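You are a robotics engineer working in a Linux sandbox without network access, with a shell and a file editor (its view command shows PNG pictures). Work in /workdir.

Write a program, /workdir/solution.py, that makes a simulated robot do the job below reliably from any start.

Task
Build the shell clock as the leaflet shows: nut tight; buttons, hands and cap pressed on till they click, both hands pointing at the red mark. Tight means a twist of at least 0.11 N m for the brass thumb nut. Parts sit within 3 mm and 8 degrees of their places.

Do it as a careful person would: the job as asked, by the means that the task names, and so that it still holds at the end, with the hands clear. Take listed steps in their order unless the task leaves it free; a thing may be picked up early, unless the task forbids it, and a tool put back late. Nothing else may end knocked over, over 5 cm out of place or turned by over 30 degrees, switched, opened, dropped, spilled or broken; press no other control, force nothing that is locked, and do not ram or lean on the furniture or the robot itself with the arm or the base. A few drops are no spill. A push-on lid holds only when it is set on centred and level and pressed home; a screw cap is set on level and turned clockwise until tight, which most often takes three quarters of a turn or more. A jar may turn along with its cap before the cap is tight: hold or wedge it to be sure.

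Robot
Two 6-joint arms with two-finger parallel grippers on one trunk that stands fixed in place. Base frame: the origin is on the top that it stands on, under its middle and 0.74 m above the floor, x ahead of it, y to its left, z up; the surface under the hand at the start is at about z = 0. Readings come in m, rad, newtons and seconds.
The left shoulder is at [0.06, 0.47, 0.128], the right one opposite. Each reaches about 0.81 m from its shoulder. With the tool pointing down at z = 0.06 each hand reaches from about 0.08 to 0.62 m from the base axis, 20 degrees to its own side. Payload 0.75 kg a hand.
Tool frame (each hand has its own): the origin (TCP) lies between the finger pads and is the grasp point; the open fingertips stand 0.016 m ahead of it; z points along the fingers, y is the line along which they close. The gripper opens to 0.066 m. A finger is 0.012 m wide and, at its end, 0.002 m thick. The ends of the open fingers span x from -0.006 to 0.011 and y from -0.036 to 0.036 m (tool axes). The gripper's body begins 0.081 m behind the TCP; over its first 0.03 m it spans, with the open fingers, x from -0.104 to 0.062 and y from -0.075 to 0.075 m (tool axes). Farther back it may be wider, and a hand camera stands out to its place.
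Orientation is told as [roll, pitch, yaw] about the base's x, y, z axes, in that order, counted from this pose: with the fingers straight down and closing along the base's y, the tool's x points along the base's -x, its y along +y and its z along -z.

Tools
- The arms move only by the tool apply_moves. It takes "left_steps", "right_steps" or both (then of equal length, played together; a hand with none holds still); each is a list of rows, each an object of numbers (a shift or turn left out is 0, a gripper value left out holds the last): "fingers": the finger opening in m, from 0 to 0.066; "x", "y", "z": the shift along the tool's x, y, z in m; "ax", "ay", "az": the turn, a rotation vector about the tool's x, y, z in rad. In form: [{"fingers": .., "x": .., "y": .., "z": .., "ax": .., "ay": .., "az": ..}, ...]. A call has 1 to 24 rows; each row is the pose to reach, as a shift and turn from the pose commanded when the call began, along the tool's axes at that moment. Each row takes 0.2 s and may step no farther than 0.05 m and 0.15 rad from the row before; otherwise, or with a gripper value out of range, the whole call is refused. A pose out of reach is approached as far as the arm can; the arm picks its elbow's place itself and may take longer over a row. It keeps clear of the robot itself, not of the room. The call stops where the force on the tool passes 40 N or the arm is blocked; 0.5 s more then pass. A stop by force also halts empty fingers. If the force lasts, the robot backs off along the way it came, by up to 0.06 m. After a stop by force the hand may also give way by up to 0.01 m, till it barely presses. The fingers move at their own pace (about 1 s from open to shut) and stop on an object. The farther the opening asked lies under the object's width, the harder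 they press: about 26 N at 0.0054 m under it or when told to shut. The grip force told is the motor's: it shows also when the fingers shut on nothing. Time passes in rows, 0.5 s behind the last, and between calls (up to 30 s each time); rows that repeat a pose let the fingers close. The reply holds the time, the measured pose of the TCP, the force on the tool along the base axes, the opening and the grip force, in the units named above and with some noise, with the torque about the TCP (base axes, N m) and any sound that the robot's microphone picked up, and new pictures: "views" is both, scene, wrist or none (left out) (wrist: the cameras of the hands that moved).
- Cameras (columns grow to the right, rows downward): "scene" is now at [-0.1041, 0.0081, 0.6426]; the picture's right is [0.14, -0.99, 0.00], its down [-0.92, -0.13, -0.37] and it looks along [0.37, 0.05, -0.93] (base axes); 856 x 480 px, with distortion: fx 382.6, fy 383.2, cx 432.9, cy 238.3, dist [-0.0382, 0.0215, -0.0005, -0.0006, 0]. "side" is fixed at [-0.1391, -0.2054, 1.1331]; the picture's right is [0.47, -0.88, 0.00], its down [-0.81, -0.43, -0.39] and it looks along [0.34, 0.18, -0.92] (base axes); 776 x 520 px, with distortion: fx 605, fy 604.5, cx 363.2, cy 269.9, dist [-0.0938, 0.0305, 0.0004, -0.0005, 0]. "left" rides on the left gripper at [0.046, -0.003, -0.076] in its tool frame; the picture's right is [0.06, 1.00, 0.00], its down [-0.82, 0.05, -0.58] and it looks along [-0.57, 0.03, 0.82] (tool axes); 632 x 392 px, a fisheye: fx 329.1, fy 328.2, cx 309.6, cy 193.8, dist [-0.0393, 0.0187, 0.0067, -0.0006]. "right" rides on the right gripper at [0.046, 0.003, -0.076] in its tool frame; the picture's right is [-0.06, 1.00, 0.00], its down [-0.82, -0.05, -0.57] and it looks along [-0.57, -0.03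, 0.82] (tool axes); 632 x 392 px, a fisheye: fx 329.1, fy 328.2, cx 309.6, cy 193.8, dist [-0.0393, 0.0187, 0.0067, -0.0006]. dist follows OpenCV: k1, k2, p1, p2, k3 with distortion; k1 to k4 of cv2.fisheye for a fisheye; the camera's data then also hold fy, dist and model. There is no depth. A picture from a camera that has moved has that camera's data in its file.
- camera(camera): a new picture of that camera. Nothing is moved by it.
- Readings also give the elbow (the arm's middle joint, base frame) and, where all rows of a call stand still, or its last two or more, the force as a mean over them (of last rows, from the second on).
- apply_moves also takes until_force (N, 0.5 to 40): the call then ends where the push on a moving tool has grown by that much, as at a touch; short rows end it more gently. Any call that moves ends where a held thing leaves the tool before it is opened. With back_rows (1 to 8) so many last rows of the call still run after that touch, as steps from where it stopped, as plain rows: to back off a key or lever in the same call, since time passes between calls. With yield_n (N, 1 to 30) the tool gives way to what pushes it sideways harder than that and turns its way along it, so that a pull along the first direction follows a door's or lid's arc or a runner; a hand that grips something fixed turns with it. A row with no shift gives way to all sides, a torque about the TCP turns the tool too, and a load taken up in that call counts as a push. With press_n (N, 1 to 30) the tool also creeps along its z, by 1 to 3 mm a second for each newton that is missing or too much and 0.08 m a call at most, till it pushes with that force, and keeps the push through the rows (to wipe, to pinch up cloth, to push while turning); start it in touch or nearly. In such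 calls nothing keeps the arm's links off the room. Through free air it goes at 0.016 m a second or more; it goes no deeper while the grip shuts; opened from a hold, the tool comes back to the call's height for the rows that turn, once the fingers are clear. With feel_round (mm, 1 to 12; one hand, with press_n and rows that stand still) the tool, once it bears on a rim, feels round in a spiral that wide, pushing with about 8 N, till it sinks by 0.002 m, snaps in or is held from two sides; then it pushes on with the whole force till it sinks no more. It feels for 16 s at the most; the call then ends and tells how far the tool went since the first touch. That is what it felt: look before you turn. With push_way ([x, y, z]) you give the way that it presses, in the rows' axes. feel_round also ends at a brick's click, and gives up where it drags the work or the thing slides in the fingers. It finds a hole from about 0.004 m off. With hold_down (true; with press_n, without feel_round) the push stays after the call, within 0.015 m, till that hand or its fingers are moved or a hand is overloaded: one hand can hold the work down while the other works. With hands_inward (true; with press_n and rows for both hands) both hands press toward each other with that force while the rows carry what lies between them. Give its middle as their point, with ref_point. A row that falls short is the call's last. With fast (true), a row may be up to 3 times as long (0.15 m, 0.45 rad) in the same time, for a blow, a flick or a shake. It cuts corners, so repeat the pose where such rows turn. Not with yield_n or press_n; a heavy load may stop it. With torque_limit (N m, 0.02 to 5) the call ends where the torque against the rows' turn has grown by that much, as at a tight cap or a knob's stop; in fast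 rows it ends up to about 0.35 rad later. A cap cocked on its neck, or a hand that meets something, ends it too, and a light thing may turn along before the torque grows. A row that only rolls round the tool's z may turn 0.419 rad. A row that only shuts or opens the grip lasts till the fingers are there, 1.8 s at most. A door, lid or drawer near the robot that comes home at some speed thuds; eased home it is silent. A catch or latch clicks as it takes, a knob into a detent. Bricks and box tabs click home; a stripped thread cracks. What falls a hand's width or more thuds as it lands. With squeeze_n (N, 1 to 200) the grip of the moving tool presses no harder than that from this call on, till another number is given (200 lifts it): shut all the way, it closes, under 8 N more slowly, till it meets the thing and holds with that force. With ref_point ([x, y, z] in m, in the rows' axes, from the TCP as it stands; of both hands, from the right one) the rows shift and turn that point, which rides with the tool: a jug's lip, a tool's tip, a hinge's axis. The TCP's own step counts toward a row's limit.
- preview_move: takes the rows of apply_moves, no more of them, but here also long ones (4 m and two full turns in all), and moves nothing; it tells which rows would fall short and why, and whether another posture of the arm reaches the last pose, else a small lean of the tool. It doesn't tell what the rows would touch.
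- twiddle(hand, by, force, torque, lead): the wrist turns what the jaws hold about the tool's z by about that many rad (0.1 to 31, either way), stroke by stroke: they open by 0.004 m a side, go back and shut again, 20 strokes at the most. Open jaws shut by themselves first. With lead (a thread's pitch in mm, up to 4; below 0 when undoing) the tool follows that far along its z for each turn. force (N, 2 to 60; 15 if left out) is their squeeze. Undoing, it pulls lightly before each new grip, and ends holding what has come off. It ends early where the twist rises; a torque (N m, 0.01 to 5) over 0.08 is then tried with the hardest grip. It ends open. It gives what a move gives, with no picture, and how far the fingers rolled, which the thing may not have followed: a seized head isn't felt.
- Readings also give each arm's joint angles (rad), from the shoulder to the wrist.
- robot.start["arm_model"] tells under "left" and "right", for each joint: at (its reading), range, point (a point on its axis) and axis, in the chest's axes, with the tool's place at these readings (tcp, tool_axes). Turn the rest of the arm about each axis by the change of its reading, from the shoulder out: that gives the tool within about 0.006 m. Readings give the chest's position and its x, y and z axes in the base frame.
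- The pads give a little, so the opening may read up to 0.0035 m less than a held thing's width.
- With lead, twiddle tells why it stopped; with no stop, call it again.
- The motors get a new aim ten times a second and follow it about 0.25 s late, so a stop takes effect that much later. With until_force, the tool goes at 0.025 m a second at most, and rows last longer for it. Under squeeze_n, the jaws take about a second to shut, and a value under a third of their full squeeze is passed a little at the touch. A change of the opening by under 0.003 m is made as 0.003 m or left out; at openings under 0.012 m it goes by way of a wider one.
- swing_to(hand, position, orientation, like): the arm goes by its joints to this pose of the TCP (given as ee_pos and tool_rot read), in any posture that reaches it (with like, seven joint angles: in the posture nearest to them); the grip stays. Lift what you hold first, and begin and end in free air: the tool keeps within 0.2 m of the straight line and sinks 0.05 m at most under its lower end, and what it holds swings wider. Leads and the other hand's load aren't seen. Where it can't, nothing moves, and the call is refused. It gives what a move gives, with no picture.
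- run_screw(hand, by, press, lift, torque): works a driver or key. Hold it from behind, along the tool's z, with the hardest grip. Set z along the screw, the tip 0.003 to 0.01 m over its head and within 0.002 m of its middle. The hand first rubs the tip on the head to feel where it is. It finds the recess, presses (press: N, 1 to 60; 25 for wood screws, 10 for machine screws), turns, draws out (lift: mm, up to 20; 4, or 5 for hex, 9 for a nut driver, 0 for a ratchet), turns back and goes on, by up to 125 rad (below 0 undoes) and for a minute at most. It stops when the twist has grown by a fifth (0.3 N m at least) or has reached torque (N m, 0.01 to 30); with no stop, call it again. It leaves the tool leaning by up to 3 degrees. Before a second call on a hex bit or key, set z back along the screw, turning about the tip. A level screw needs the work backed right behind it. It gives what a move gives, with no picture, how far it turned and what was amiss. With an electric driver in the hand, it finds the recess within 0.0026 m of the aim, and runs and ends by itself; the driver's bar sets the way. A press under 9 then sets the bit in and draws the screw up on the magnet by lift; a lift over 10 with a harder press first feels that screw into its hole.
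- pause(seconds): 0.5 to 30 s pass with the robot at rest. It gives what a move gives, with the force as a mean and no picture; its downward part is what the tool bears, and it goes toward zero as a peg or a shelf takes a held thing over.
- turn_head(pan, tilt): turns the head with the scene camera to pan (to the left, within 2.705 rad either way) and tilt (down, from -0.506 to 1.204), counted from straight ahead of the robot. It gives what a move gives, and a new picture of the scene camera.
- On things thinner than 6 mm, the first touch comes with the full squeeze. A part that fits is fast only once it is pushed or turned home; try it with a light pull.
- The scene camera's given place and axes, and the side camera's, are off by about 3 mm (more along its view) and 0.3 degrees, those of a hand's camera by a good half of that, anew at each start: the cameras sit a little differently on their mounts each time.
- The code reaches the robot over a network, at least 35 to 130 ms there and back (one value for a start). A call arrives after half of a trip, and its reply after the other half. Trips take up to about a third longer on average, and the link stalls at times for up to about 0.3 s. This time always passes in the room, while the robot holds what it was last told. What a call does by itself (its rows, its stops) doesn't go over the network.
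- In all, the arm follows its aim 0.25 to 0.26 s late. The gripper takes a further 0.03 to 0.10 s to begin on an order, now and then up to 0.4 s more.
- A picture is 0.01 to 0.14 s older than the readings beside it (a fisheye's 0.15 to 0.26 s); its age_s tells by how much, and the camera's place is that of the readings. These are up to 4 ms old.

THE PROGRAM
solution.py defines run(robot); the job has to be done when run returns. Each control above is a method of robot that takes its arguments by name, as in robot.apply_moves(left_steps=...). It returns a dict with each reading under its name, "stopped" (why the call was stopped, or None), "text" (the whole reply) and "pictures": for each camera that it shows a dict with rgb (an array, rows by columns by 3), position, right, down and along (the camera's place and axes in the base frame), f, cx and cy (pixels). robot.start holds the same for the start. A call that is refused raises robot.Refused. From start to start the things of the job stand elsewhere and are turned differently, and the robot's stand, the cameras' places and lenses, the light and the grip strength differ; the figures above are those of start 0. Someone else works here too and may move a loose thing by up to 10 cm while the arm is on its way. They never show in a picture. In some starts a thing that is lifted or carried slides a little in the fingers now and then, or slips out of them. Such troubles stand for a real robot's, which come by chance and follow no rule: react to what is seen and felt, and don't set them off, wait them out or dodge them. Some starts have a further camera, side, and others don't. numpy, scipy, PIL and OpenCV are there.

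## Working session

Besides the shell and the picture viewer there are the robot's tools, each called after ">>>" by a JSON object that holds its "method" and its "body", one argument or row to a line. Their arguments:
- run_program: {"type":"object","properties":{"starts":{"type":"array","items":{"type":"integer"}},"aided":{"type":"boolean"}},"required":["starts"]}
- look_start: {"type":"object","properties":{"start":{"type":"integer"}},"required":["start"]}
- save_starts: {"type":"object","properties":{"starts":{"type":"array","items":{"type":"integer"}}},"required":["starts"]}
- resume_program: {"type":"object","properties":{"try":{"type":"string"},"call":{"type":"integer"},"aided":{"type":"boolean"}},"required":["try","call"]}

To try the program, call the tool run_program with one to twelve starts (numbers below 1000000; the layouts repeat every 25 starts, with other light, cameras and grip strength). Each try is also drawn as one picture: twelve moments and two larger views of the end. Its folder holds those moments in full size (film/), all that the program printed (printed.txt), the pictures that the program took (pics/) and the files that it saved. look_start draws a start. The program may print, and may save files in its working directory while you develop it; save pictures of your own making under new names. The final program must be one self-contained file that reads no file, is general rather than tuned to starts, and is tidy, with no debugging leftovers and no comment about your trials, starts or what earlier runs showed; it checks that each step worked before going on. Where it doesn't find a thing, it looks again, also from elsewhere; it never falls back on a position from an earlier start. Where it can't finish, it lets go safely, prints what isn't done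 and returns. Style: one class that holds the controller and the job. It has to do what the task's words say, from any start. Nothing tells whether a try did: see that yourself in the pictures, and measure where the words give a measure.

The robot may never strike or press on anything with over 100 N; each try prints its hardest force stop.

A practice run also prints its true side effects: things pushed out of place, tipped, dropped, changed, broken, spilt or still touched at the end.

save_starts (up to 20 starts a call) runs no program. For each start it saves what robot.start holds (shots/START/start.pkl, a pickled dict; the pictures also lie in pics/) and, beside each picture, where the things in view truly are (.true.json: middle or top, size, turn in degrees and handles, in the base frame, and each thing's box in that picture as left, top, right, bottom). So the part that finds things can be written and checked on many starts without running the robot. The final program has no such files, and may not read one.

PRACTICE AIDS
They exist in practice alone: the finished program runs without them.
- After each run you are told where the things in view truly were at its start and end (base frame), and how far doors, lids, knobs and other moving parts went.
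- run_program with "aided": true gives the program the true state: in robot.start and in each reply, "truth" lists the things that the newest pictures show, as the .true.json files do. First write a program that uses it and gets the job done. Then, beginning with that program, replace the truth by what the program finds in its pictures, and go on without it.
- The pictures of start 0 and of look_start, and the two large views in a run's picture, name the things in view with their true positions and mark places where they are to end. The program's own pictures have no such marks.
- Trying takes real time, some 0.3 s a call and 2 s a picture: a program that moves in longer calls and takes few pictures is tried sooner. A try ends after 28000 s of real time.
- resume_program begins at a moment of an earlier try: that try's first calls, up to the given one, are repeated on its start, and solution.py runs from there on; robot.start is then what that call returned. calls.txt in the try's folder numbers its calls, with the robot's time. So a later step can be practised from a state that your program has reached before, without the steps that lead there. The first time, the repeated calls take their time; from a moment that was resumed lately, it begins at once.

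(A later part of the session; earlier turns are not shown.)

```bash
cd /workdir; ls; ls runs | tail -20; grep -h TRIAL runs/011_start*/log.txt | cut -c1-330 | head -60
```

```text
__pycache__
dev
montage.py
pics
runs
shots
solution.py
src
start0
view
002_start2
004_start2
005_start2
005_start4
006_start2
007_start1
008_start2
008_start27
009_start0
009_start2
010_start0
010_start8
011_start0
011_start2
011_start3
  40 TRIAL starfish 0 direct [-2.4 -0.5 13.2] [-2.3 -0.3  4.3] [-2.1 -1.0  2.2] [6.7 9.3]  seated [-2.8  1.2  3.6]
  45 TRIAL starfish 1 direct [-1.5 -2.4 11.4] [-1.7 -0.7  3.7] [-1.6 -0.7  3.5] [ 2.4 15.1]  seated None
  52 TRIAL starfish 2 direct [ 0.7  1.1 12.8] [0.5 0.9 3.7] [0.5 0.8 3.6] [ 7.0 14.0]  seated [0.6 1.7 3.4]
  59 TRIAL starfish 3 direct [-0.4 -1.3 12.1] [-0.0 -1.5  4.2] [ 0.4 -0.9  3.6] [ 8.6 11.6]  seated None
  66 TRIAL starfish 4 direct [-1.1 -0.5 10.1] [-1.7  0.0  3.5] [-1.6  0.1  3.5] [ 7.8 14.9]  seated [-1.7  1.0  3.6]
  71 TRIAL starfish 5 direct [-1.0 -1.1 11.3] [-2.0 -0.5  3.8] [-1.8 -0.4  3.7] [ 8.7 14.0]  seated None
  80 TRIAL starfish 6 direct [ 0.8  0.9 11.5] [0.4 0.9 3.9] [0.4 0.9 3.9] [ 6.1 13.2]  seated [0.7 2.3 3.8]
  86 TRIAL starfish 7 wiggle [-0.6 -2.3 13.4] [-0.4 -1.4  4.5] [-0.3 -1.5  4.4] [ 0.2 -1.3  4.1] [ 1.1 14.3 15.0]  seated None
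  93 TRIAL starfish 8 feel [ 1.0 -1.8 12.5] [ 1.2 -1.1  4.4] [ 1.3 -1.1  4.3] [ 1.2 -1.3  4.3] [ 3.0 12.0 13.6]  seated [ 0.8 -1.0  4.4]
 102 TRIAL starfish 9 wiggle [-1.3  2.4 12.0] [0.0 2.6 4.6] [0.0 2.6 4.6] [0.0 2.6 4.6] [ 8.5 13.3 12.4]  seated None
 109 TRIAL starfish 10 direct [-2.5  1.9 11.9] [-2.7  2.3  4.2] [-2.7  2.3  4.2] [ 7.2 16.0]  seated [-2.7  2.4  3.9]
 114 TRIAL starfish 11 direct [ 1.2 -2.2 12.3] [ 0.7 -1.4  4.5] [ 0.7 -1.2  4.2] [ 5.0 13.7]  seated None
 123 TRIAL starfish 12 direct [-0.8 -0.3 12.4] [-1.1  0.0  4.3] [-1.1  0.0  4.2] [ 4.8 13.0]  seated [-1.3  1.0  3.9]
 129 TRIAL starfish 13 wiggle [ 1.9  0.4 13.3] [1.1 0.9 4.7] [1.1 0.8 4.6] [1.0 0.6 4.3] [ 8.6 13.0 11.9]  seated None
 162 TRIAL scallop 0 direct [ 0.9 -1.1 11.1] [ 1.0 -0.9  3.5] [ 1.0 -0.5 -0.7] [2.1 4.1] heard: snap seated [ 0.4 -0.5 -1.9]
  40 TRIAL starfish 0 feel [-1.7  1.3 11.7] [0.0 0.9 7.2] [-0.0  1.1  4.6] [ 1.5 -0.2 -1.5] [2.1 4.8 2.8]  seated [ 1.5 -0.2 -1.5]
  47 TRIAL starfish 1 direct [ 0.9 -1.3 11.3] [ 0.7 -0.1 -0.6] [ 0.2  0.2 -1.7] [0.7 6.5]  seated None
  54 TRIAL starfish 2 feel [ 2.3 -1.9 10.7] [ 0.1 -1.3  4.9] [ 0.1 -1.3  4.9] [ 3.7 -1.4 -1.5] [7.9 9.8 3.2]  seated [ 3.7 -1.4 -1.5]
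  62 TRIAL starfish 3 direct [-2.5 -0.9 15.0] [ 0.2 -2.6  2.3] [ 0.4 -2.7  2.2] [2.3 7.1]  seated None
  71 TRIAL starfish 4 direct [ 1.1 -1.8 11.9] [ 1.7 -0.7  3.2] [ 1.4 -0.9  1.6] [1.8 7.3]  seated [ 1.4 -0.8  2.0]
  76 TRIAL starfish 5 direct [-0.2  0.2 12.6] [ 0.1 -0.2  3.5] [ 0.8 -1.0  2.1] [2.3 6.0]  seated None
  86 TRIAL starfish 6 direct [-0.1 -1.5 12.2] [-0.4 -1.1  2.5] [ 1.4 -2.2  2.4] [ 2.6 11.9]  seated [ 2.5 -2.5  2.0]
  92 TRIAL starfish 7 direct [-0.7 -0.1 11.9] [ 0.1 -0.4  2.9] [ 0.8 -0.0  2.3] [2.3 7.8]  seated None
 100 TRIAL starfish 8 direct [-0.4 -1.4 11.0] [-0.7 -1.2  2.4] [ 0.8 -2.0  2.2] [3.8 7.8]  seated [ 0.9 -2.0  1.8]
 107 TRIAL starfish 9 direct [-0.8 -1.9 11.0] [-0.8 -2.5  2.7] [ 0.9 -2.0  2.1] [2.7 8.8]  seated None
 115 TRIAL starfish 10 direct [-1.5  2.1 12.8] [-0.9  2.5  3.8] [-0.6  1.7  1.9] [2.1 7.4]  seated [-1.0  1.6  2.0]
 121 TRIAL starfish 11 direct [ 0.1 -0.2 13.2] [ 0.2 -0.2  3.8] [ 1.8 -0.3  2.3] [2.4 6.4]  seated None
 130 TRIAL starfish 12 direct [ 0.5 -0.9 12.3] [ 0.2 -0.7  3.2] [ 0.5 -0.6  2.3] [1.4 7.1]  seated [ 1.5 -1.1  2.1]
 135 TRIAL starfish 13 direct [-1.3  0.6 12.3] [-1.5  0.9  4.1] [-0.4  1.0  2.4] [2.3 8.3]  seated None
 167 TRIAL scallop 0 feel [-1.6 -0.3 10.2] [-2.9  0.1  4.8] [-2.9  0.2  4.6] [ 1.3 -0.0 -1.7] [11.0 16.8 -0.2] heard: snap seated [ 1.0 -0.2 -1.0]
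 173 TRIAL scallop 1 direct [ 1.7 -2.4 10.7] [ 0.9 -2.4  4.7] [ 1.2 -2.8  3.3] [10.7 11.3]  seated None
 181 TRIAL scallop 2 direct [ 1.0  2.6 12.6] [-2.8  3.5  4.5] [-2.2  3.8  3.3] [ 7.8 13.0]  seated [-2.0  3.3  4.6]
 189 TRIAL scallop 3 wiggle [-0.5 -1.4 11.7] [-0.4 -1.4  4.5] [-0.3 -1.4  4.4] [ 0.0 -1.6  4.2] [ 7.1 14.5 14.1]  seated None
 196 TRIAL scallop 4 direct [ 0.9 -0.7 12.0] [ 0.8 -0.3  2.2] [ 1.1 -0.3  1.9] [ 2.1 11.7]  seated [ 0.7 -0.4  1.6]
 203 TRIAL scallop 5 direct [ 6.5 -1.4 12.9] [ 1.3 -0.9  3.3] [ 1.3 -0.5  1.8] [2.1 8.0]  seated None
 212 TRIAL scallop 6 feel [ 1.7  1.2 11.2] [0.7 1.5 4.7] [0.8 1.4 4.7] [1.6 1.2 4.4] [10.1 16.5  8.6]  seated None
 220 TRIAL scallop 7 wiggle [ 0.4  1.5 12.4] [0.0 1.7 4.8] [0.1 1.7 4.8] [0.4 1.6 4.7] [ 9.9 16.1 14.9]  seated None
 228 TRIAL scallop 8 feel [ 2.9 -0.0 11.4] [-1.5  1.3  4.4] [-1.2  1.2  4.4] [1.9 0.2 2.1] [ 8.6 17.2  8.2]  seated [1.4 0.0 2.7]
 236 TRIAL scallop 9 direct [ 1.0  1.8 12.3] [1.0 1.7 4.3] [1.2 1.7 4.2] [11.5 16.0]  seated None
 243 TRIAL scallop 10 direct [-0.5  1.2 11.8] [-1.1  1.2  4.3] [-1.0  1.3  4.2] [ 8.7 16.4]  seated [-1.4  1.7  4.7]
 248 TRIAL scallop 11 direct [-0.2 -0.5 11.3] [-0.5 -0.5  5.0] [ 0.8 -0.3  3.4] [10.2 10.7]  seated None
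 257 TRIAL scallop 12 direct [-0.5 -0.6 12.7] [ 0.7 -0.3  3.4] [ 0.7 -0.4  3.3] [ 7.0 14.6]  seated [ 0.4 -0.2  3.0]
 262 TRIAL scallop 13 direct [ 2.7 -0.4 10.7] [1.0 0.1 3.5] [1.1 0.1 3.4] [ 8.9 14.1]  seated None
  40 TRIAL starfish 0 feel [-2.3  0.8  8.9] [-1.0 -0.2  7.0] [-1.5 -0.4  4.9] [-2.7  1.0 -0.6] [1.0 5.5 1.0]  seated [-2.4  0.6  4.8]
  46 TRIAL starfish 1 wiggle [-3.6  1.4 23.2] [-4.0  1.9 21.0] [-6.0  3.1 15.4] [-8.1  4.7  9.1] [0.0 2.0 1.1]  seated None
  52 TRIAL starfish 2 direct [-13.5   8.2  15.0] [-15.0   8.9  10.0] [-17.3  10.4   3.6] [1.0 4.7]  seated [-16.6  10.4   3.1]
  59 TRIAL starfish 3 wiggle [-19.0  11.9  14.2] [-19.7  12.2  10.6] [-20.0  12.2  10.4] [-21.1  12.6   7.5] [0.3 0.7 1.1]  seated None
  65 TRIAL starfish 4 feel [-23.2  14.3  20.0] [-24.2  15.1  15.7] [-25.2  15.4  12.7] [-22.3  12.5   2.4] [1.1 1.5 9.8]  seated [-22.0  12.8   3.0]
  70 TRIAL starfish 5 direct [-24.5  17.2   7.9] [-24.7  17.3   3.8] [-24.6  17.2   3.8] [2.9 4.0]  seated None
  78 TRIAL starfish 6 direct [-28.8  20.3  11.1] [-29.7  20.8   6.2] [-29.4  20.1   3.2] [1.5 4.3]  seated [-29.4  19.9   3.6]
  82 TRIAL starfish 7 direct [-31.3  20.9  10.9] [-33.4  20.7   5.3] [-35.9  20.9   2.7] [0.8 2.4]  seated None
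  88 TRIAL starfish 8 direct [-39.7  23.9  10.0] [-40.3  24.6   5.1] [-40.7  24.8   3.1] [0.6 6.3]  seated [-40.5  25.1   3.0]
  94 TRIAL starfish 9 direct [-45.3  28.4   9.2] [-46.7  29.7   3.7] [-46.9  29.9   3.1] [0.0 6.9]  seated None
 100 TRIAL starfish 10 direct [-51.2  33.1   9.5] [-52.4  34.0   5.9] [-52.8  34.0   2.4] [0.0 6.7]  seated [-52.7  34.2   2.7]
 105 TRIAL starfish 11 wiggle [-55.8  36.3  13.6] [-56.1  36.8  13.0] [-58.2  38.0   6.8] [-59.5  39.1   1.4] [-0.3  0.2  5.1]  seated None
 113 TRIAL starfish 12 feel [-61.6  40.3  13.7] [-61.4  40.3  13.5] [-62.6  41.2   8.6] [-63.3  41.7   2.8] [1.8 1.8 9.5]  seated [-63.2  42.0   3.0]
 118 TRIAL starfish 13 direct [-67.0  45.6   5.7] [-67.9  45.5   5.0] [-68.5  45.9   3.2] [1.9 0.7]  seated None
 150 TRIAL scallop 0 direct [-2.1  1.8  8.6] [-0.8  0.2  4.7] [-0.8  0.2  3.9] [7.3 9.3]  seated [-1.3  2.4  2.4]
 156 TRIAL scallop 1 wiggle [-1.5 -0.9 14.2] [-1.5 -0.1  7.0] [-1.5 -0.1  6.9] [-1.0 -0.7  7.0] [10.7 15.0 12.4]  seated None
 164 TRIAL scallop 2 feel [0.1 0.4 7.4] [-0.5  0.6  7.4] [-0.5  0.6  7.4] [ 2.2 -2.0  7.5] [ 6.6 10.1 13.2]  seated None
```

```bash
cd /workdir; cat solution.py; wc -l src/*.py dev/*.py
```

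```text
import sys; sys.path.insert(0,'/workdir/dev')
from wrap import *
def run(robot):
    d=Dev(robot)
    def job():
        for arm in d.arms: d.anchor(arm)
        d.call('turn_head', pan=0.0, tilt=1.15)
        d.survey(); d.study_face(); d.survey()
        rng=np.random.default_rng(int(d.state[12]*1e5)); out=[]
        for step in (STEPS[0],STEPS[3]):
            d._step=step
            d.survey(); route=d.plan(step); arm=route.arm
            if not d.pick(route): return
            stance=d.stance_for_held(arm,d.seat(step),.03)
            d.travel(arm,raised(stance.tool,.06)); d.sight_both(arm)
            goal=lambda: d.seat(step)@frame(turn=(0,0,np.radians(stance.turn)))@inv(arm.held.pose)
            def rel():
                h=inv(d.seat(step)@frame(turn=(0,0,np.radians(stance.turn))))@d.tool(arm)@arm.held.pose; return h[:3,3]*1000
            for k in range(14):
                off=rng.normal(size=2); off*=np.sqrt(rng.uniform())*.002/norm(off); sh=frame((*off,0))
                if k%3==0: d.move(arm,d.line(arm,goal(),[.03,.05,.05,.05])); d.sight_both(arm)
                d.align(arm,raised(sh@goal(),.012),.0012,3)
                if not d.sight_both(arm): return
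                g=frame(np.r_[(apply(d.tool(arm),PAD)-apply(sh@goal(),PAD))[:2]*0,0])@sh@goal(); r=[rel()]; F=[]
                d.sounds=''
                fz=lambda: F.append(d.readings[arm.name+'_contact_force'][2])
                d.move(arm,d.line(arm,g,[.009,.007,.005,.003,.003])); r.append(rel()); fz()
                d.move(arm,d.line(arm,g,[0,0,0],3)); r.append(rel()); fz()
                how='direct'
                if r[-1][2]>4.3:
                    how='wiggle' if k%2 else 'feel'
                    if how=='wiggle':
                        ang=np.arange(1,22)*2*np.pi/7; rad=np.linspace(.002,.006,21)
                        rows=[d.line(arm,frame((a*np.cos(t),a*np.sin(t),0))@g,[0],3)[0] for a,t in zip(rad,ang)]
                        d.move(arm,rows[:17]+d.line(arm,g,[0,0],3))
                    else:
                        d.move(arm,[arm.aim]*3,press_n=10,feel_round=3,push_way=[float(x) for x in -d.tool(arm)[2,:3]])
                    r.append(rel()); fz()
                seated=None
                if r[-1][2]<4.3 and k%2==0:
                    if how!='feel': d.move(arm,d.line(arm,g,[0]*3,16))
                    d.disturb_face(.002); d.sight_both(arm); seated=rel()
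                d.pr('TRIAL',step[0],k,how,*r,np.array(F),d.sounds,'seated',seated)
                out.append((step,how,r,F,seated))
                d.rise(arm,.025); d.disturb_face(.002)
                if not arm.anchored: d.anchor(arm)
            d.park(arm); d.survey(); d.set_down(arm,d.free_spots(route.thing)[0])
        pickle.dump(out,open('out.pkl','wb'))
    guarded(d,job)
    84 src/a_head.py
   107 src/b_geom.py
   238 src/c_vision.py
   139 src/d_top.py
   314 src/e_ctrl.py
   175 src/f_plan.py
   130 src/g_job.py
    11 dev/a1.py
    40 dev/base.py
     3 dev/build.py
    21 dev/c1.py
    26 dev/c2.py
    27 dev/c3.py
    14 dev/c4.py
    32 dev/cam.py
  1187 dev/clock.py
    33 dev/e1.py
    18 dev/e2.py
     9 dev/ed.py
    21 dev/f1.py
    35 dev/f2.py
    12 dev/f3.py
    26 dev/f4.py
    20 dev/f5.py
    88 dev/fit0.py
    55 dev/h2.py
    19 dev/k1.py
    23 dev/kin.py
     7 dev/ld.py
    43 dev/ov.py
    12 dev/p1.py
    16 dev/r1.py
    30 dev/s1.py
    19 dev/t1.py
    10 dev/t2.py
    11 dev/t3.py
    17 dev/v1.py
    11 dev/v2.py
    41 dev/v3.py
    98 dev/wrap.py
  3222 total
```

```bash
cd /workdir; cat src/a_head.py src/b_geom.py src/c_vision.py
```

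```text
"""Build the shell clock of the leaflet with a two-armed robot.

The head camera finds the mat, the clock face and the loose parts. The hand cameras fit
outline models to them, to the held part and to the fingers, and a Kalman filter learns
the arms' joint offsets from every sight of the face. Each part is picked with the tool
leaning only as far as the reach demands, and is passed over the table to the other arm
where one arm cannot do both ends.
"""
from collections import namedtuple
from functools import partial
from itertools import product
from types import SimpleNamespace

import cv2
import numpy as np
from numpy.linalg import inv, norm
from scipy import ndimage
from scipy.optimize import linear_sum_assignment

# ---------------------------------------------------------------- the kit (metres)

MAT_TOP = 0.012
FACE_TOP = 0.042
FACE_RADIUS = 0.115
PEG_CIRCLE = 0.089
PEG_RADIUS = 0.0029
PEG_HEIGHT = 0.0065
SPINDLE_HEIGHT = 0.045
LEAFLET_WIDTH = 0.42
LEAFLET_GAP = 0.012
LEAFLET_LEAN = 0.48

# wall: height of the side that is gripped; tips: how far above the foot the fingers end;
# seat: height above the face when mounted; colour: as a multiple of the mat's.
Kind = namedtuple('Kind', 'radius wall height hole blade stand tips seat colour')
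KINDS = {
    'starfish': Kind(0.016, 0.010, 0.013, 0, 0, 0, 0.0025, 0, (1.90, 1.15, 0.55)),
    'scallop': Kind(0.016, 0.010, 0.016, 0, 0, 0, 0.0025, 0, (1.90, 1.25, 1.28)),
    'cockle': Kind(0.016, 0.010, 0.018, 0, 0, 0, 0.0025, 0, (1.95, 1.82, 1.70)),
    'sea glass': Kind(0.016, 0.010, 0.017, 0, 0, 0, 0.0025, 0, (0.55, 1.05, 0.95)),
    'washer': Kind(0.0137, 0.004, 0.004, 0.0048, 0, 0.008, -0.001, 0, (1.55, 1.15, 0.78)),
    'sand dollar': Kind(0.027, 0.004, 0.007, 0.0045, 0, 0.008, -0.001, 0.004, (1.90, 1.82, 1.70)),
    'nut': Kind(0.0122, 0.008, 0.008, 0.004, 0, 0, 0.002, 0.011, (1.75, 1.50, 0.80)),
    'hour hand': Kind(0.008, 0.007, 0.007, 0.0032, 0.045, 0, 0.0015, 0.021, (0.40, 0.50, 0.95)),
    'minute hand': Kind(0.008, 0.007, 0.007, 0.0022, 0.067, 0, 0.0015, 0.029, (1.65, 0.70, 0.60)),
    'cap': Kind(0.007, 0.008, 0.013, 0, 0, 0, 0.002, 0.037, (1.90, 1.82, 1.75)),
}
# The blades' half widths along their length.
BLADES = {'hour hand': ((0.011, 0.0037), (0.0305, 0.0063), (0.045, 0.0008)),
          'minute hand': ((0.011, 0.003), (0.0455, 0.0045), (0.067, 0.0007))}
BUTTONS = ('starfish', 'scallop', 'cockle', 'sea glass')

# The leaflet's steps: a part and the hour of its peg, or None for the spindle.
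STEPS = (
    [('starfish', 12)]
    + [('scallop', hour) for hour in (3, 6, 9)]
    + [('cockle', hour) for hour in (1, 5, 7, 11)]
    + [('sea glass', hour) for hour in (2, 4, 8, 10)]
    + [(kind, None) for kind in ('washer', 'sand dollar', 'nut', 'hour hand', 'minute hand', 'cap')]
)

# ---------------------------------------------------------------- the robot

JOINTS = [0, 1, 3, 4, 5, 6]
STIFFNESS = np.array([100, 270, 300, 52, 82, 15.0])         # N m per rad
SHAKE = np.array([5.5, 15, -11, 13, 3, 7]) / 1000           # rad that free a joint's friction
SAG = np.array([0, 0.04, 0.04, 0, 0, 0])                    # rad per metre of lever
ELBOW_OFFSET = 0.196                                        # the elbow's reading with the arm straight
FULL_OPENING = 0.066
PAD = np.array([0.0033, 0, 0.016])                          # middle of the fingertips' edge
# A finger's silhouette as its camera sees it, y counted outward from the pad.
FINGER = np.array([[20.3, 18.4, -35.6], [8.3, 2.5, 16], [8.7, -0.2, 16], [-1.3, -0.2, 16],
                   [-3.5, -0.2, 3.6], [-6.4, -0.2, -13.7], [-13.2, -0.2, -54]]) / 1000

PARK = (0.30, 0.47, 0.22)
CRUISE = 0.135                                              # height of the TCP between places
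MAST = (-0.01, 0, 0.05, 0.6)                                # upright cylinders: x, y, radius, top
EASY_TILTS = np.radians([0, 5, 10, 15, 20])
HARD_TILTS = np.radians([25, 30, 35])
ALL_TURNS = range(0, 360, 15)                               # degrees about a round part's axis
FINGER_ROOM = 0.006                                         # between an open finger and the part
RUN_UP = 0.022                                              # length of a repeatable descent
LOOK = 0.035                                                # height of the first look over a goal


# ---------------------------------------------------------------- geometry

def frame(position=(0, 0, 0), turn=(0, 0, 0)):
    """The 4 x 4 pose with this position and rotation vector."""
    pose = np.eye(4)
    pose[:3, :3] = cv2.Rodrigues(np.array(turn, float))[0]
    pose[:3, 3] = position
    return pose


def frame_of_axes(position, axes):
    """The pose whose x, y and z axes are nearest to the three given ones."""
    left, _, right = np.linalg.svd(np.array(axes, float).T)
    pose = frame(position)
    pose[:3, :3] = left @ right
    return pose


def twist(pose):
    """Position and rotation vector of a pose, as six numbers."""
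    turn = pose[:3, :3]
    axis = np.array([turn[2, 1] - turn[1, 2], turn[0, 2] - turn[2, 0], turn[1, 0] - turn[0, 1]])
    angle = np.arctan2(norm(axis), np.trace(turn) - 1)
    return np.r_[pose[:3, 3], axis * angle / max(norm(axis), 1e-12)]


def apply(pose, points):
    return np.asarray(points, float) @ pose[:3, :3].T + pose[:3, 3]


def level(x, y, z, heading=0.0):
    return frame((x, y, z), (0, 0, heading))


def raised(pose, height):
    return frame((0, 0, height)) @ pose


def heading_of(vector):
    return np.arctan2(vector[1], vector[0])


def slant_of(pose):
    """The angle between a pose's z axis and the vertical."""
    return np.arccos(np.clip(pose[2, 2], -1, 1))


def wrap(angle):
    return (angle + np.pi) % (2 * np.pi) - np.pi


def spread_of(*deviations):
    return np.diag(np.square(np.hstack(deviations)))


DOWN = np.diag([-1.0, 1, -1, 1])


def tool_frame(position, rotation):
    """The pose that a reading's position and [roll, pitch, yaw] tell."""
    roll, pitch, yaw = rotation
    return frame(position, (0, 0, yaw)) @ frame(turn=(0, pitch, 0)) @ frame(turn=(roll, 0, 0)) @ DOWN


def grasp(kind, tilt, tips):
    """The tool's pose in a part's frame, leaning along its x, the lower corner of the tips so high."""
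    middle = max(KINDS[kind].wall / 2, tips + 0.002)
    overlap = (middle - tips - 0.005 * abs(np.sin(tilt))) / np.cos(tilt)
    return frame((0, 0, middle), (0, -tilt, 0)) @ DOWN @ frame(np.array([0, 0, overlap]) - PAD)


def forward(chain, angles):
    """The tool's pose and Jacobian at these joint angles."""
    pose, axes, points = np.eye(4), [], []
    for axis, point, angle in zip(chain.axes, chain.points, angles - chain.angles):
        axes.append(pose[:3, :3] @ axis)
        points.append(apply(pose, point))
        joint = frame(turn=axis * angle)
        joint[:3, 3] = point - joint[:3, :3] @ point
        pose = pose @ joint
    pose = pose @ chain.tool
    return pose, np.vstack([np.cross(axes, pose[:3, 3] - np.array(points)).T, np.array(axes).T])


def inverse(chain, pose, angles=None):
    """Joint angles for a pose, near the given ones or else with the elbow up; None if there are none."""
    if angles is None:
        wrist = apply(pose, (0, 0, -chain.hand_length)) - chain.shoulder
        if norm(wrist) > chain.length - 0.001:
            return None
        bearing = heading_of(wrist)
        bend = 2 * np.arccos(norm(wrist) / chain.length)
        shoulder = np.pi / 2 - np.arctan2(wrist[2], norm(wrist[:2])) - bend / 2 + ELBOW_OFFSET
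        roll = wrap(heading_of([pose[1, 1], -pose[0, 1]]) - bearing)
        sense = np.sign(chain.axes[0, 2])
        angles = [sense * bearing, shoulder, bend + ELBOW_OFFSET, 0, np.pi - shoulder - bend, -sense * roll]
    angles = np.array(angles, float)
    for _ in range(25):
        reached, jacobian = forward(chain, angles)
        miss = np.r_[pose[:3, 3] - reached[:3, 3], twist(pose @ inv(reached))[3:]]
        if norm(miss) < 1e-6:
            return angles
        step = np.linalg.solve(jacobian.T @ jacobian + 1e-6 * np.eye(6), jacobian.T @ miss)
        angles += step / max(1, 2 * np.abs(step).max())
    return None


# ---------------------------------------------------------------- outlines
# An outline is an array of points on a thing's visible edges, each with the edge's direction.

def circle_edge(x, y, z, radius, count):
    angle = np.arange(count) * 2 * np.pi / count
    cos, sin = np.cos(angle), np.sin(angle)
    return np.c_[x + radius * cos, y + radius * sin, z + 0 * cos, -sin, cos, 0 * cos]


def straight_edges(corners, spacing):
    edges = []
    for start, end in zip(corners[:-1], corners[1:]):
        count = max(1, int(norm(end - start) / spacing))
        edges += [np.r_[start + (end - start) * (i + 0.5) / count, end - start] for i in range(count)]
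    return np.array(edges)


def cylinder_edge(eye, x, y, foot, top, radius, count):
    """The silhouette of an upright cylinder: near side of the foot, far side of the top, flanks."""
    edge = circle_edge(x, y, top, radius, count)
    toward = eye[:2] - (x, y)
    edge[(edge[:, :2] - (x, y)) @ toward > radius ** 2, 2] = foot
    if norm(toward) * (top - foot) > 0.003 * abs(eye[2] - foot) and norm(toward) > 1.5 * radius:
        for side in (-1, 1):
            angle = heading_of(toward) + side * np.arccos(radius / norm(toward))
            flank = np.array([[x + radius * np.cos(angle), y + radius * np.sin(angle), z] for z in (foot, top)])
            edge = np.vstack([edge, straight_edges(flank, 0.002)])
    return edge


def part_outline(kind, eye):
    """A part's silhouette, the near rim of its top, its hole and its blade."""
    part = KINDS[kind]
    rim = circle_edge(0, 0, part.wall, part.radius, 40)
    edges = [cylinder_edge(eye, 0, 0, 0, part.wall, part.radius, 56),
             rim[(rim[:, :2] @ eye[:2] / part.radius - part.radius) * part.wall > 0.0008 * eye[2]]]
    if part.hole:
        edges.append(circle_edge(0, 0, part.height, part.hole, 16))
    for side in (-1, 1) if part.blade else ():
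        corners = np.array([(along, side * half_width, 0.001) for along, half_width in BLADES[kind]])
        edges.append(straight_edges(corners, 0.002))
    return np.vstack(edges)


def peg_place(hour):
    """A peg's x and y in the face's frame, whose x points at the red mark."""
    return PEG_CIRCLE * np.cos(hour * np.pi / 6), -PEG_CIRCLE * np.sin(hour * np.pi / 6)


def face_outline(done, eye):
    """The rim, the pegs and the spindle, with the parts that are on them."""
    edges = [circle_edge(0, 0, 0, FACE_RADIUS, 180)]
    taken = {hour: kind for kind, hour in done}
    for hour in range(1, 13):
        if hour in taken:
            button = KINDS[taken[hour]]
            edges.append(cylinder_edge(eye, *peg_place(hour), 0, button.wall, button.radius, 24))
        else:
            edges.append(cylinder_edge(eye, *peg_place(hour), 0, PEG_HEIGHT, PEG_RADIUS, 12))
    return np.vstack(edges)


def finger_corners(opening, side):
    return (FINGER + (0, opening / 2, 0)) * (1, side, 1)


def finger_outline(opening):
    return np.vstack([straight_edges(finger_corners(opening, side), 0.0015) for side in (-1, 1)])


# ---------------------------------------------------------------- pictures

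def project(lens, points):
    """The pixels of points that are given in the camera's frame."""
    x, y, z = np.moveaxis(points, -1, 0)
    k = lens['dist']
    if lens['model'] == 'fisheye':
        radius = np.hypot(x, y) + 1e-12
        angle = np.minimum(np.arctan2(radius, z), 1.5)
        scale = angle * np.polyval([k[3], k[2], k[1], k[0], 1], angle ** 2) / radius
        x, y = x * scale, y * scale
    else:
        x, y = x / np.maximum(z, 1e-3), y / np.maximum(z, 1e-3)
        square = np.minimum(x * x + y * y, 4)
        scale = np.polyval([k[4], k[1], k[0], 1], square)
        x, y = (x * scale + 2 * k[2] * x * y + k[3] * (square + 2 * x * x),
                y * scale + k[2] * (square + 2 * y * y) + 2 * k[3] * x * y)
    return np.stack([x * lens['f'] + lens['cx'], y * lens['fy'] + lens['cy']], -1)


def camera_frame(picture):
    return frame_of_axes(picture['position'], [picture[axis] for axis in ('right', 'down', 'along')])


def sample(image, pixels):
    """The image's values at an array of pixels; zero outside it."""
    flat = np.float32(pixels).reshape(-1, pixels.shape[-2], 2)
    values = cv2.remap(image, flat, None, cv2.INTER_LINEAR)
    return values.reshape(pixels.shape[:-1] + image.shape[2:])


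def lab_of(rgb):
    return cv2.cvtColor(np.float32(np.clip(rgb, 0, 255)) / 255, cv2.COLOR_RGB2Lab) * np.float32([1, 1.3, 1.3])


def gradients(rgb):
    lab = cv2.GaussianBlur(lab_of(rgb), (0, 0), 0.8)
    return [cv2.Sobel(lab, cv2.CV_32F, dx, 1 - dx, ksize=3, scale=1 / 8) for dx in (1, 0)]


def edge_maps(slopes, count, full):
    """For so many directions, how clearly (0 to 1) an edge runs across each at every pixel."""
    across, down = slopes
    xx, xy, yy = (across * across).sum(2), (across * down).sum(2), (down * down).sum(2)
    total = xx + yy + 1e-6
    strength = np.minimum(np.sqrt(total) / full, 1)
    angles = np.arange(count) * np.pi / count
    return np.float32([strength * ((xx * c * c + 2 * xy * c * s + yy * s * s) / total) ** 2
                       for c, s in zip(np.cos(angles), np.sin(angles))])


def make_view(picture, pose, clear):
    """A picture made ready for fitting: its camera's pose, and the pixels that nothing hides."""
    slopes = gradients(picture['rgb'])
    coarse = np.array([cv2.GaussianBlur(cv2.dilate(edges, np.ones((3, 3))), (0, 0), 1.5)
                       for edges in edge_maps(slopes, 8, 4)])
    return SimpleNamespace(lens=picture, rgb=picture['rgb'], pose=pose, clear=clear, slopes=slopes, coarse=coarse)


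def sight_lines(view, outline, pose):
    """The outline's visible pixels, their normals, and how they move as the pose takes a small step."""
    edge = outline(inv(pose)[:3, 3])
    pixels = project(view.lens, apply(pose, edge[:, :3]))
    seen = sample(view.clear, pixels) > 0.99 if len(edge) else []
    edge, pixels = edge[seen], pixels[seen]
    steps = [edge[:, 3:]] + list(np.eye(3)) + [np.cross(axis, edge[:, :3]) for axis in np.eye(3)]
    moves = [(project(view.lens, apply(pose, edge[:, :3] + 1e-6 * step)) - pixels) / 1e-6 for step in steps]
    normals = moves[0][:, ::-1] * (1, -1) / (norm(moves[0], axis=1, keepdims=True) + 1e-9)
    return pixels, normals, np.stack(moves[1:], -1)


def nearest_edges(view, pixels, normals, reach):
    """For each pixel, how far along its normal the likeliest edge lies, and how far to trust it."""
    offsets = np.arange(-reach, reach + 0.01, 0.5)
    line = pixels[:, None] + normals[:, None] * offsets[:, None]
    slope = sum(sample(view.slopes[i], line) * normals[:, i, None, None] for i in (0, 1))
    strength = norm(slope, axis=2) * (sample(view.clear, line) > 0.99)
    before, at, after = strength[:, :-2], strength[:, 1:-1], strength[:, 2:]
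    peaks = (at >= before) & (at > after) & (before > 0) & (after > 0)
    merit = peaks * (np.minimum(at, 8) + 0.1 * at) * np.exp(-0.85 * (offsets[1:-1] / reach) ** 2)
    rows, best = np.arange(len(pixels)), merit.argmax(1)
    before, at, after = before[rows, best], at[rows, best], after[rows, best]
    shift = 0.25 * (before - after) / np.minimum(before - 2 * at + after, -1e-6)
    return offsets[best + 1] + np.clip(shift, -0.5, 0.5), np.clip((at - 1) / 2, 0, 1) * peaks[rows, best]


def refine(view, outline, expected, spread, step, reaches):
    """Pull an outline onto the picture's edges, starting one step from its expected pose."""
    prior = inv(spread)
    for reach in reaches:
        pixels, normals, moves = sight_lines(view, outline, expected @ frame(step[:3], step[3:]))
        if len(pixels) < 12:
            return SimpleNamespace(score=0, merit=-np.inf)
        offsets, trust = nearest_edges(view, pixels, normals, reach)
        slopes = np.einsum('ni,nij->nj', normals, moves)
        misses = offsets
        for _ in range(4):
            weights = 2 * trust / (1 + (4 * misses / reach) ** 2)
            information = slopes.T @ (slopes * weights[:, None]) + prior
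            change = np.linalg.solve(information, slopes.T @ (weights * offsets) - prior @ step)
            misses = offsets - slopes @ change
        step = step + change
    matches = np.sum(trust * np.exp(-misses ** 2 / 2))
    return SimpleNamespace(pose=expected @ frame(step[:3], step[3:]), step=step, spread=inv(information),
                           score=matches / max(len(pixels), 24), count=len(pixels),
                           merit=matches - 0.4 * len(pixels) - 0.3 * step @ prior @ step)


def fit(view, outline, expected, spread):
    """The pose, in the camera's frame, at which an outline lies best on the picture's edges.

    The spread is the covariance of a step, in the thing's own frame, from the expected pose.
    The result's score is the share of the visible outline that found an edge.
    """
    pixels, normals, moves = sight_lines(view, outline, expected)
    if len(pixels) < 12:
        return SimpleNamespace(score=0, merit=-np.inf)
    steps = 1.3 * np.random.default_rng(0).normal(size=(3000, 6)) @ np.linalg.cholesky(spread).T
    every = 1 + len(pixels) // 120
    shifts = np.einsum('nij,kj->kni', moves[::every], steps)
    places = np.clip(np.int32(np.rint(pixels[::every] + shifts)), 0, np.array(view.clear.shape[::-1]) - 1)
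    columns, rows = places[..., 0], places[..., 1]
    directions = np.int32(np.rint(heading_of(normals[::every].T) * 8 / np.pi)) % 8
    merits = (view.coarse[directions, rows, columns] * view.clear[rows, columns]).mean(1)
    starts = [np.zeros(6)]
    for _ in range(5):
        best = merits.argmax()
        starts.append(steps[best])
        merits[norm(shifts - shifts[best], axis=2).mean(1) < 4] = -1
    fits = [refine(view, outline, expected, spread, start, (8, 6, 4, 3, 3)) for start in starts]
    return max(fits, key=lambda found: found.merit)


def finger_mask(lens, mount, opening):
    """One where a hand camera looks past its fingers, zero elsewhere."""
    height, width = lens['rgb'].shape[:2]
    columns, rows = np.meshgrid(np.arange(width) - lens['cx'], np.arange(height) - lens['cy'])
    clear = np.float32(np.hypot(columns, rows) < 1.04 * lens['f'])
    for side, border in ((-1, 0), (1, width)):
        corners = finger_corners(opening, side)
        edge = project(lens, apply(inv(mount), straight_edges(corners, 0.001)[:, :3]))
        shape = np.vstack([[[border, edge[0, 1] - 6]], edge, [[edge[-1, 0], height], [border, height]]])
        cv2.fillPoly(clear, [np.int32(np.rint(shape))], 0)
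    return cv2.erode(clear, np.ones((7, 7)), borderValue=0)



def without(view, points):
    """The view with the hull of some points, given in the camera's frame, hidden."""
    hidden = np.zeros(view.clear.shape, np.uint8)
    cv2.fillConvexPoly(hidden, cv2.convexHull(np.int32(np.rint(project(view.lens, points)))), 1)
    return SimpleNamespace(**{**vars(view), 'clear': view.clear * (1 - cv2.dilate(hidden, np.ones((9, 9))))})


def fit_loose(view, kind, pose, shift):
    """Fit a part that lies about so far from a pose in the base frame, level or leaning on something."""
    outline, middle = partial(part_outline, kind), frame((0, 0, KINDS[kind].wall / 2))
    spread = spread_of(shift, shift, 0.6 * shift, 0.02, 0.02, 20 * shift)
    best = fit(view, outline, inv(view.pose) @ pose, spread)
    if best.score < 0.85:
        spread = spread_of([shift] * 3, 0.1, 0.1, 20 * shift)
        for lean, way in product((0.3, 0.65), np.arange(8) * np.pi / 4):
            leaning = pose @ middle @ frame(turn=(lean * np.cos(way), lean * np.sin(way), 0)) @ inv(middle)
            found = fit(view, outline, inv(view.pose) @ raised(leaning, 0.003), spread)
            found.merit -= 6
            best = max(best, found, key=lambda option: option.merit)
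    return best
```

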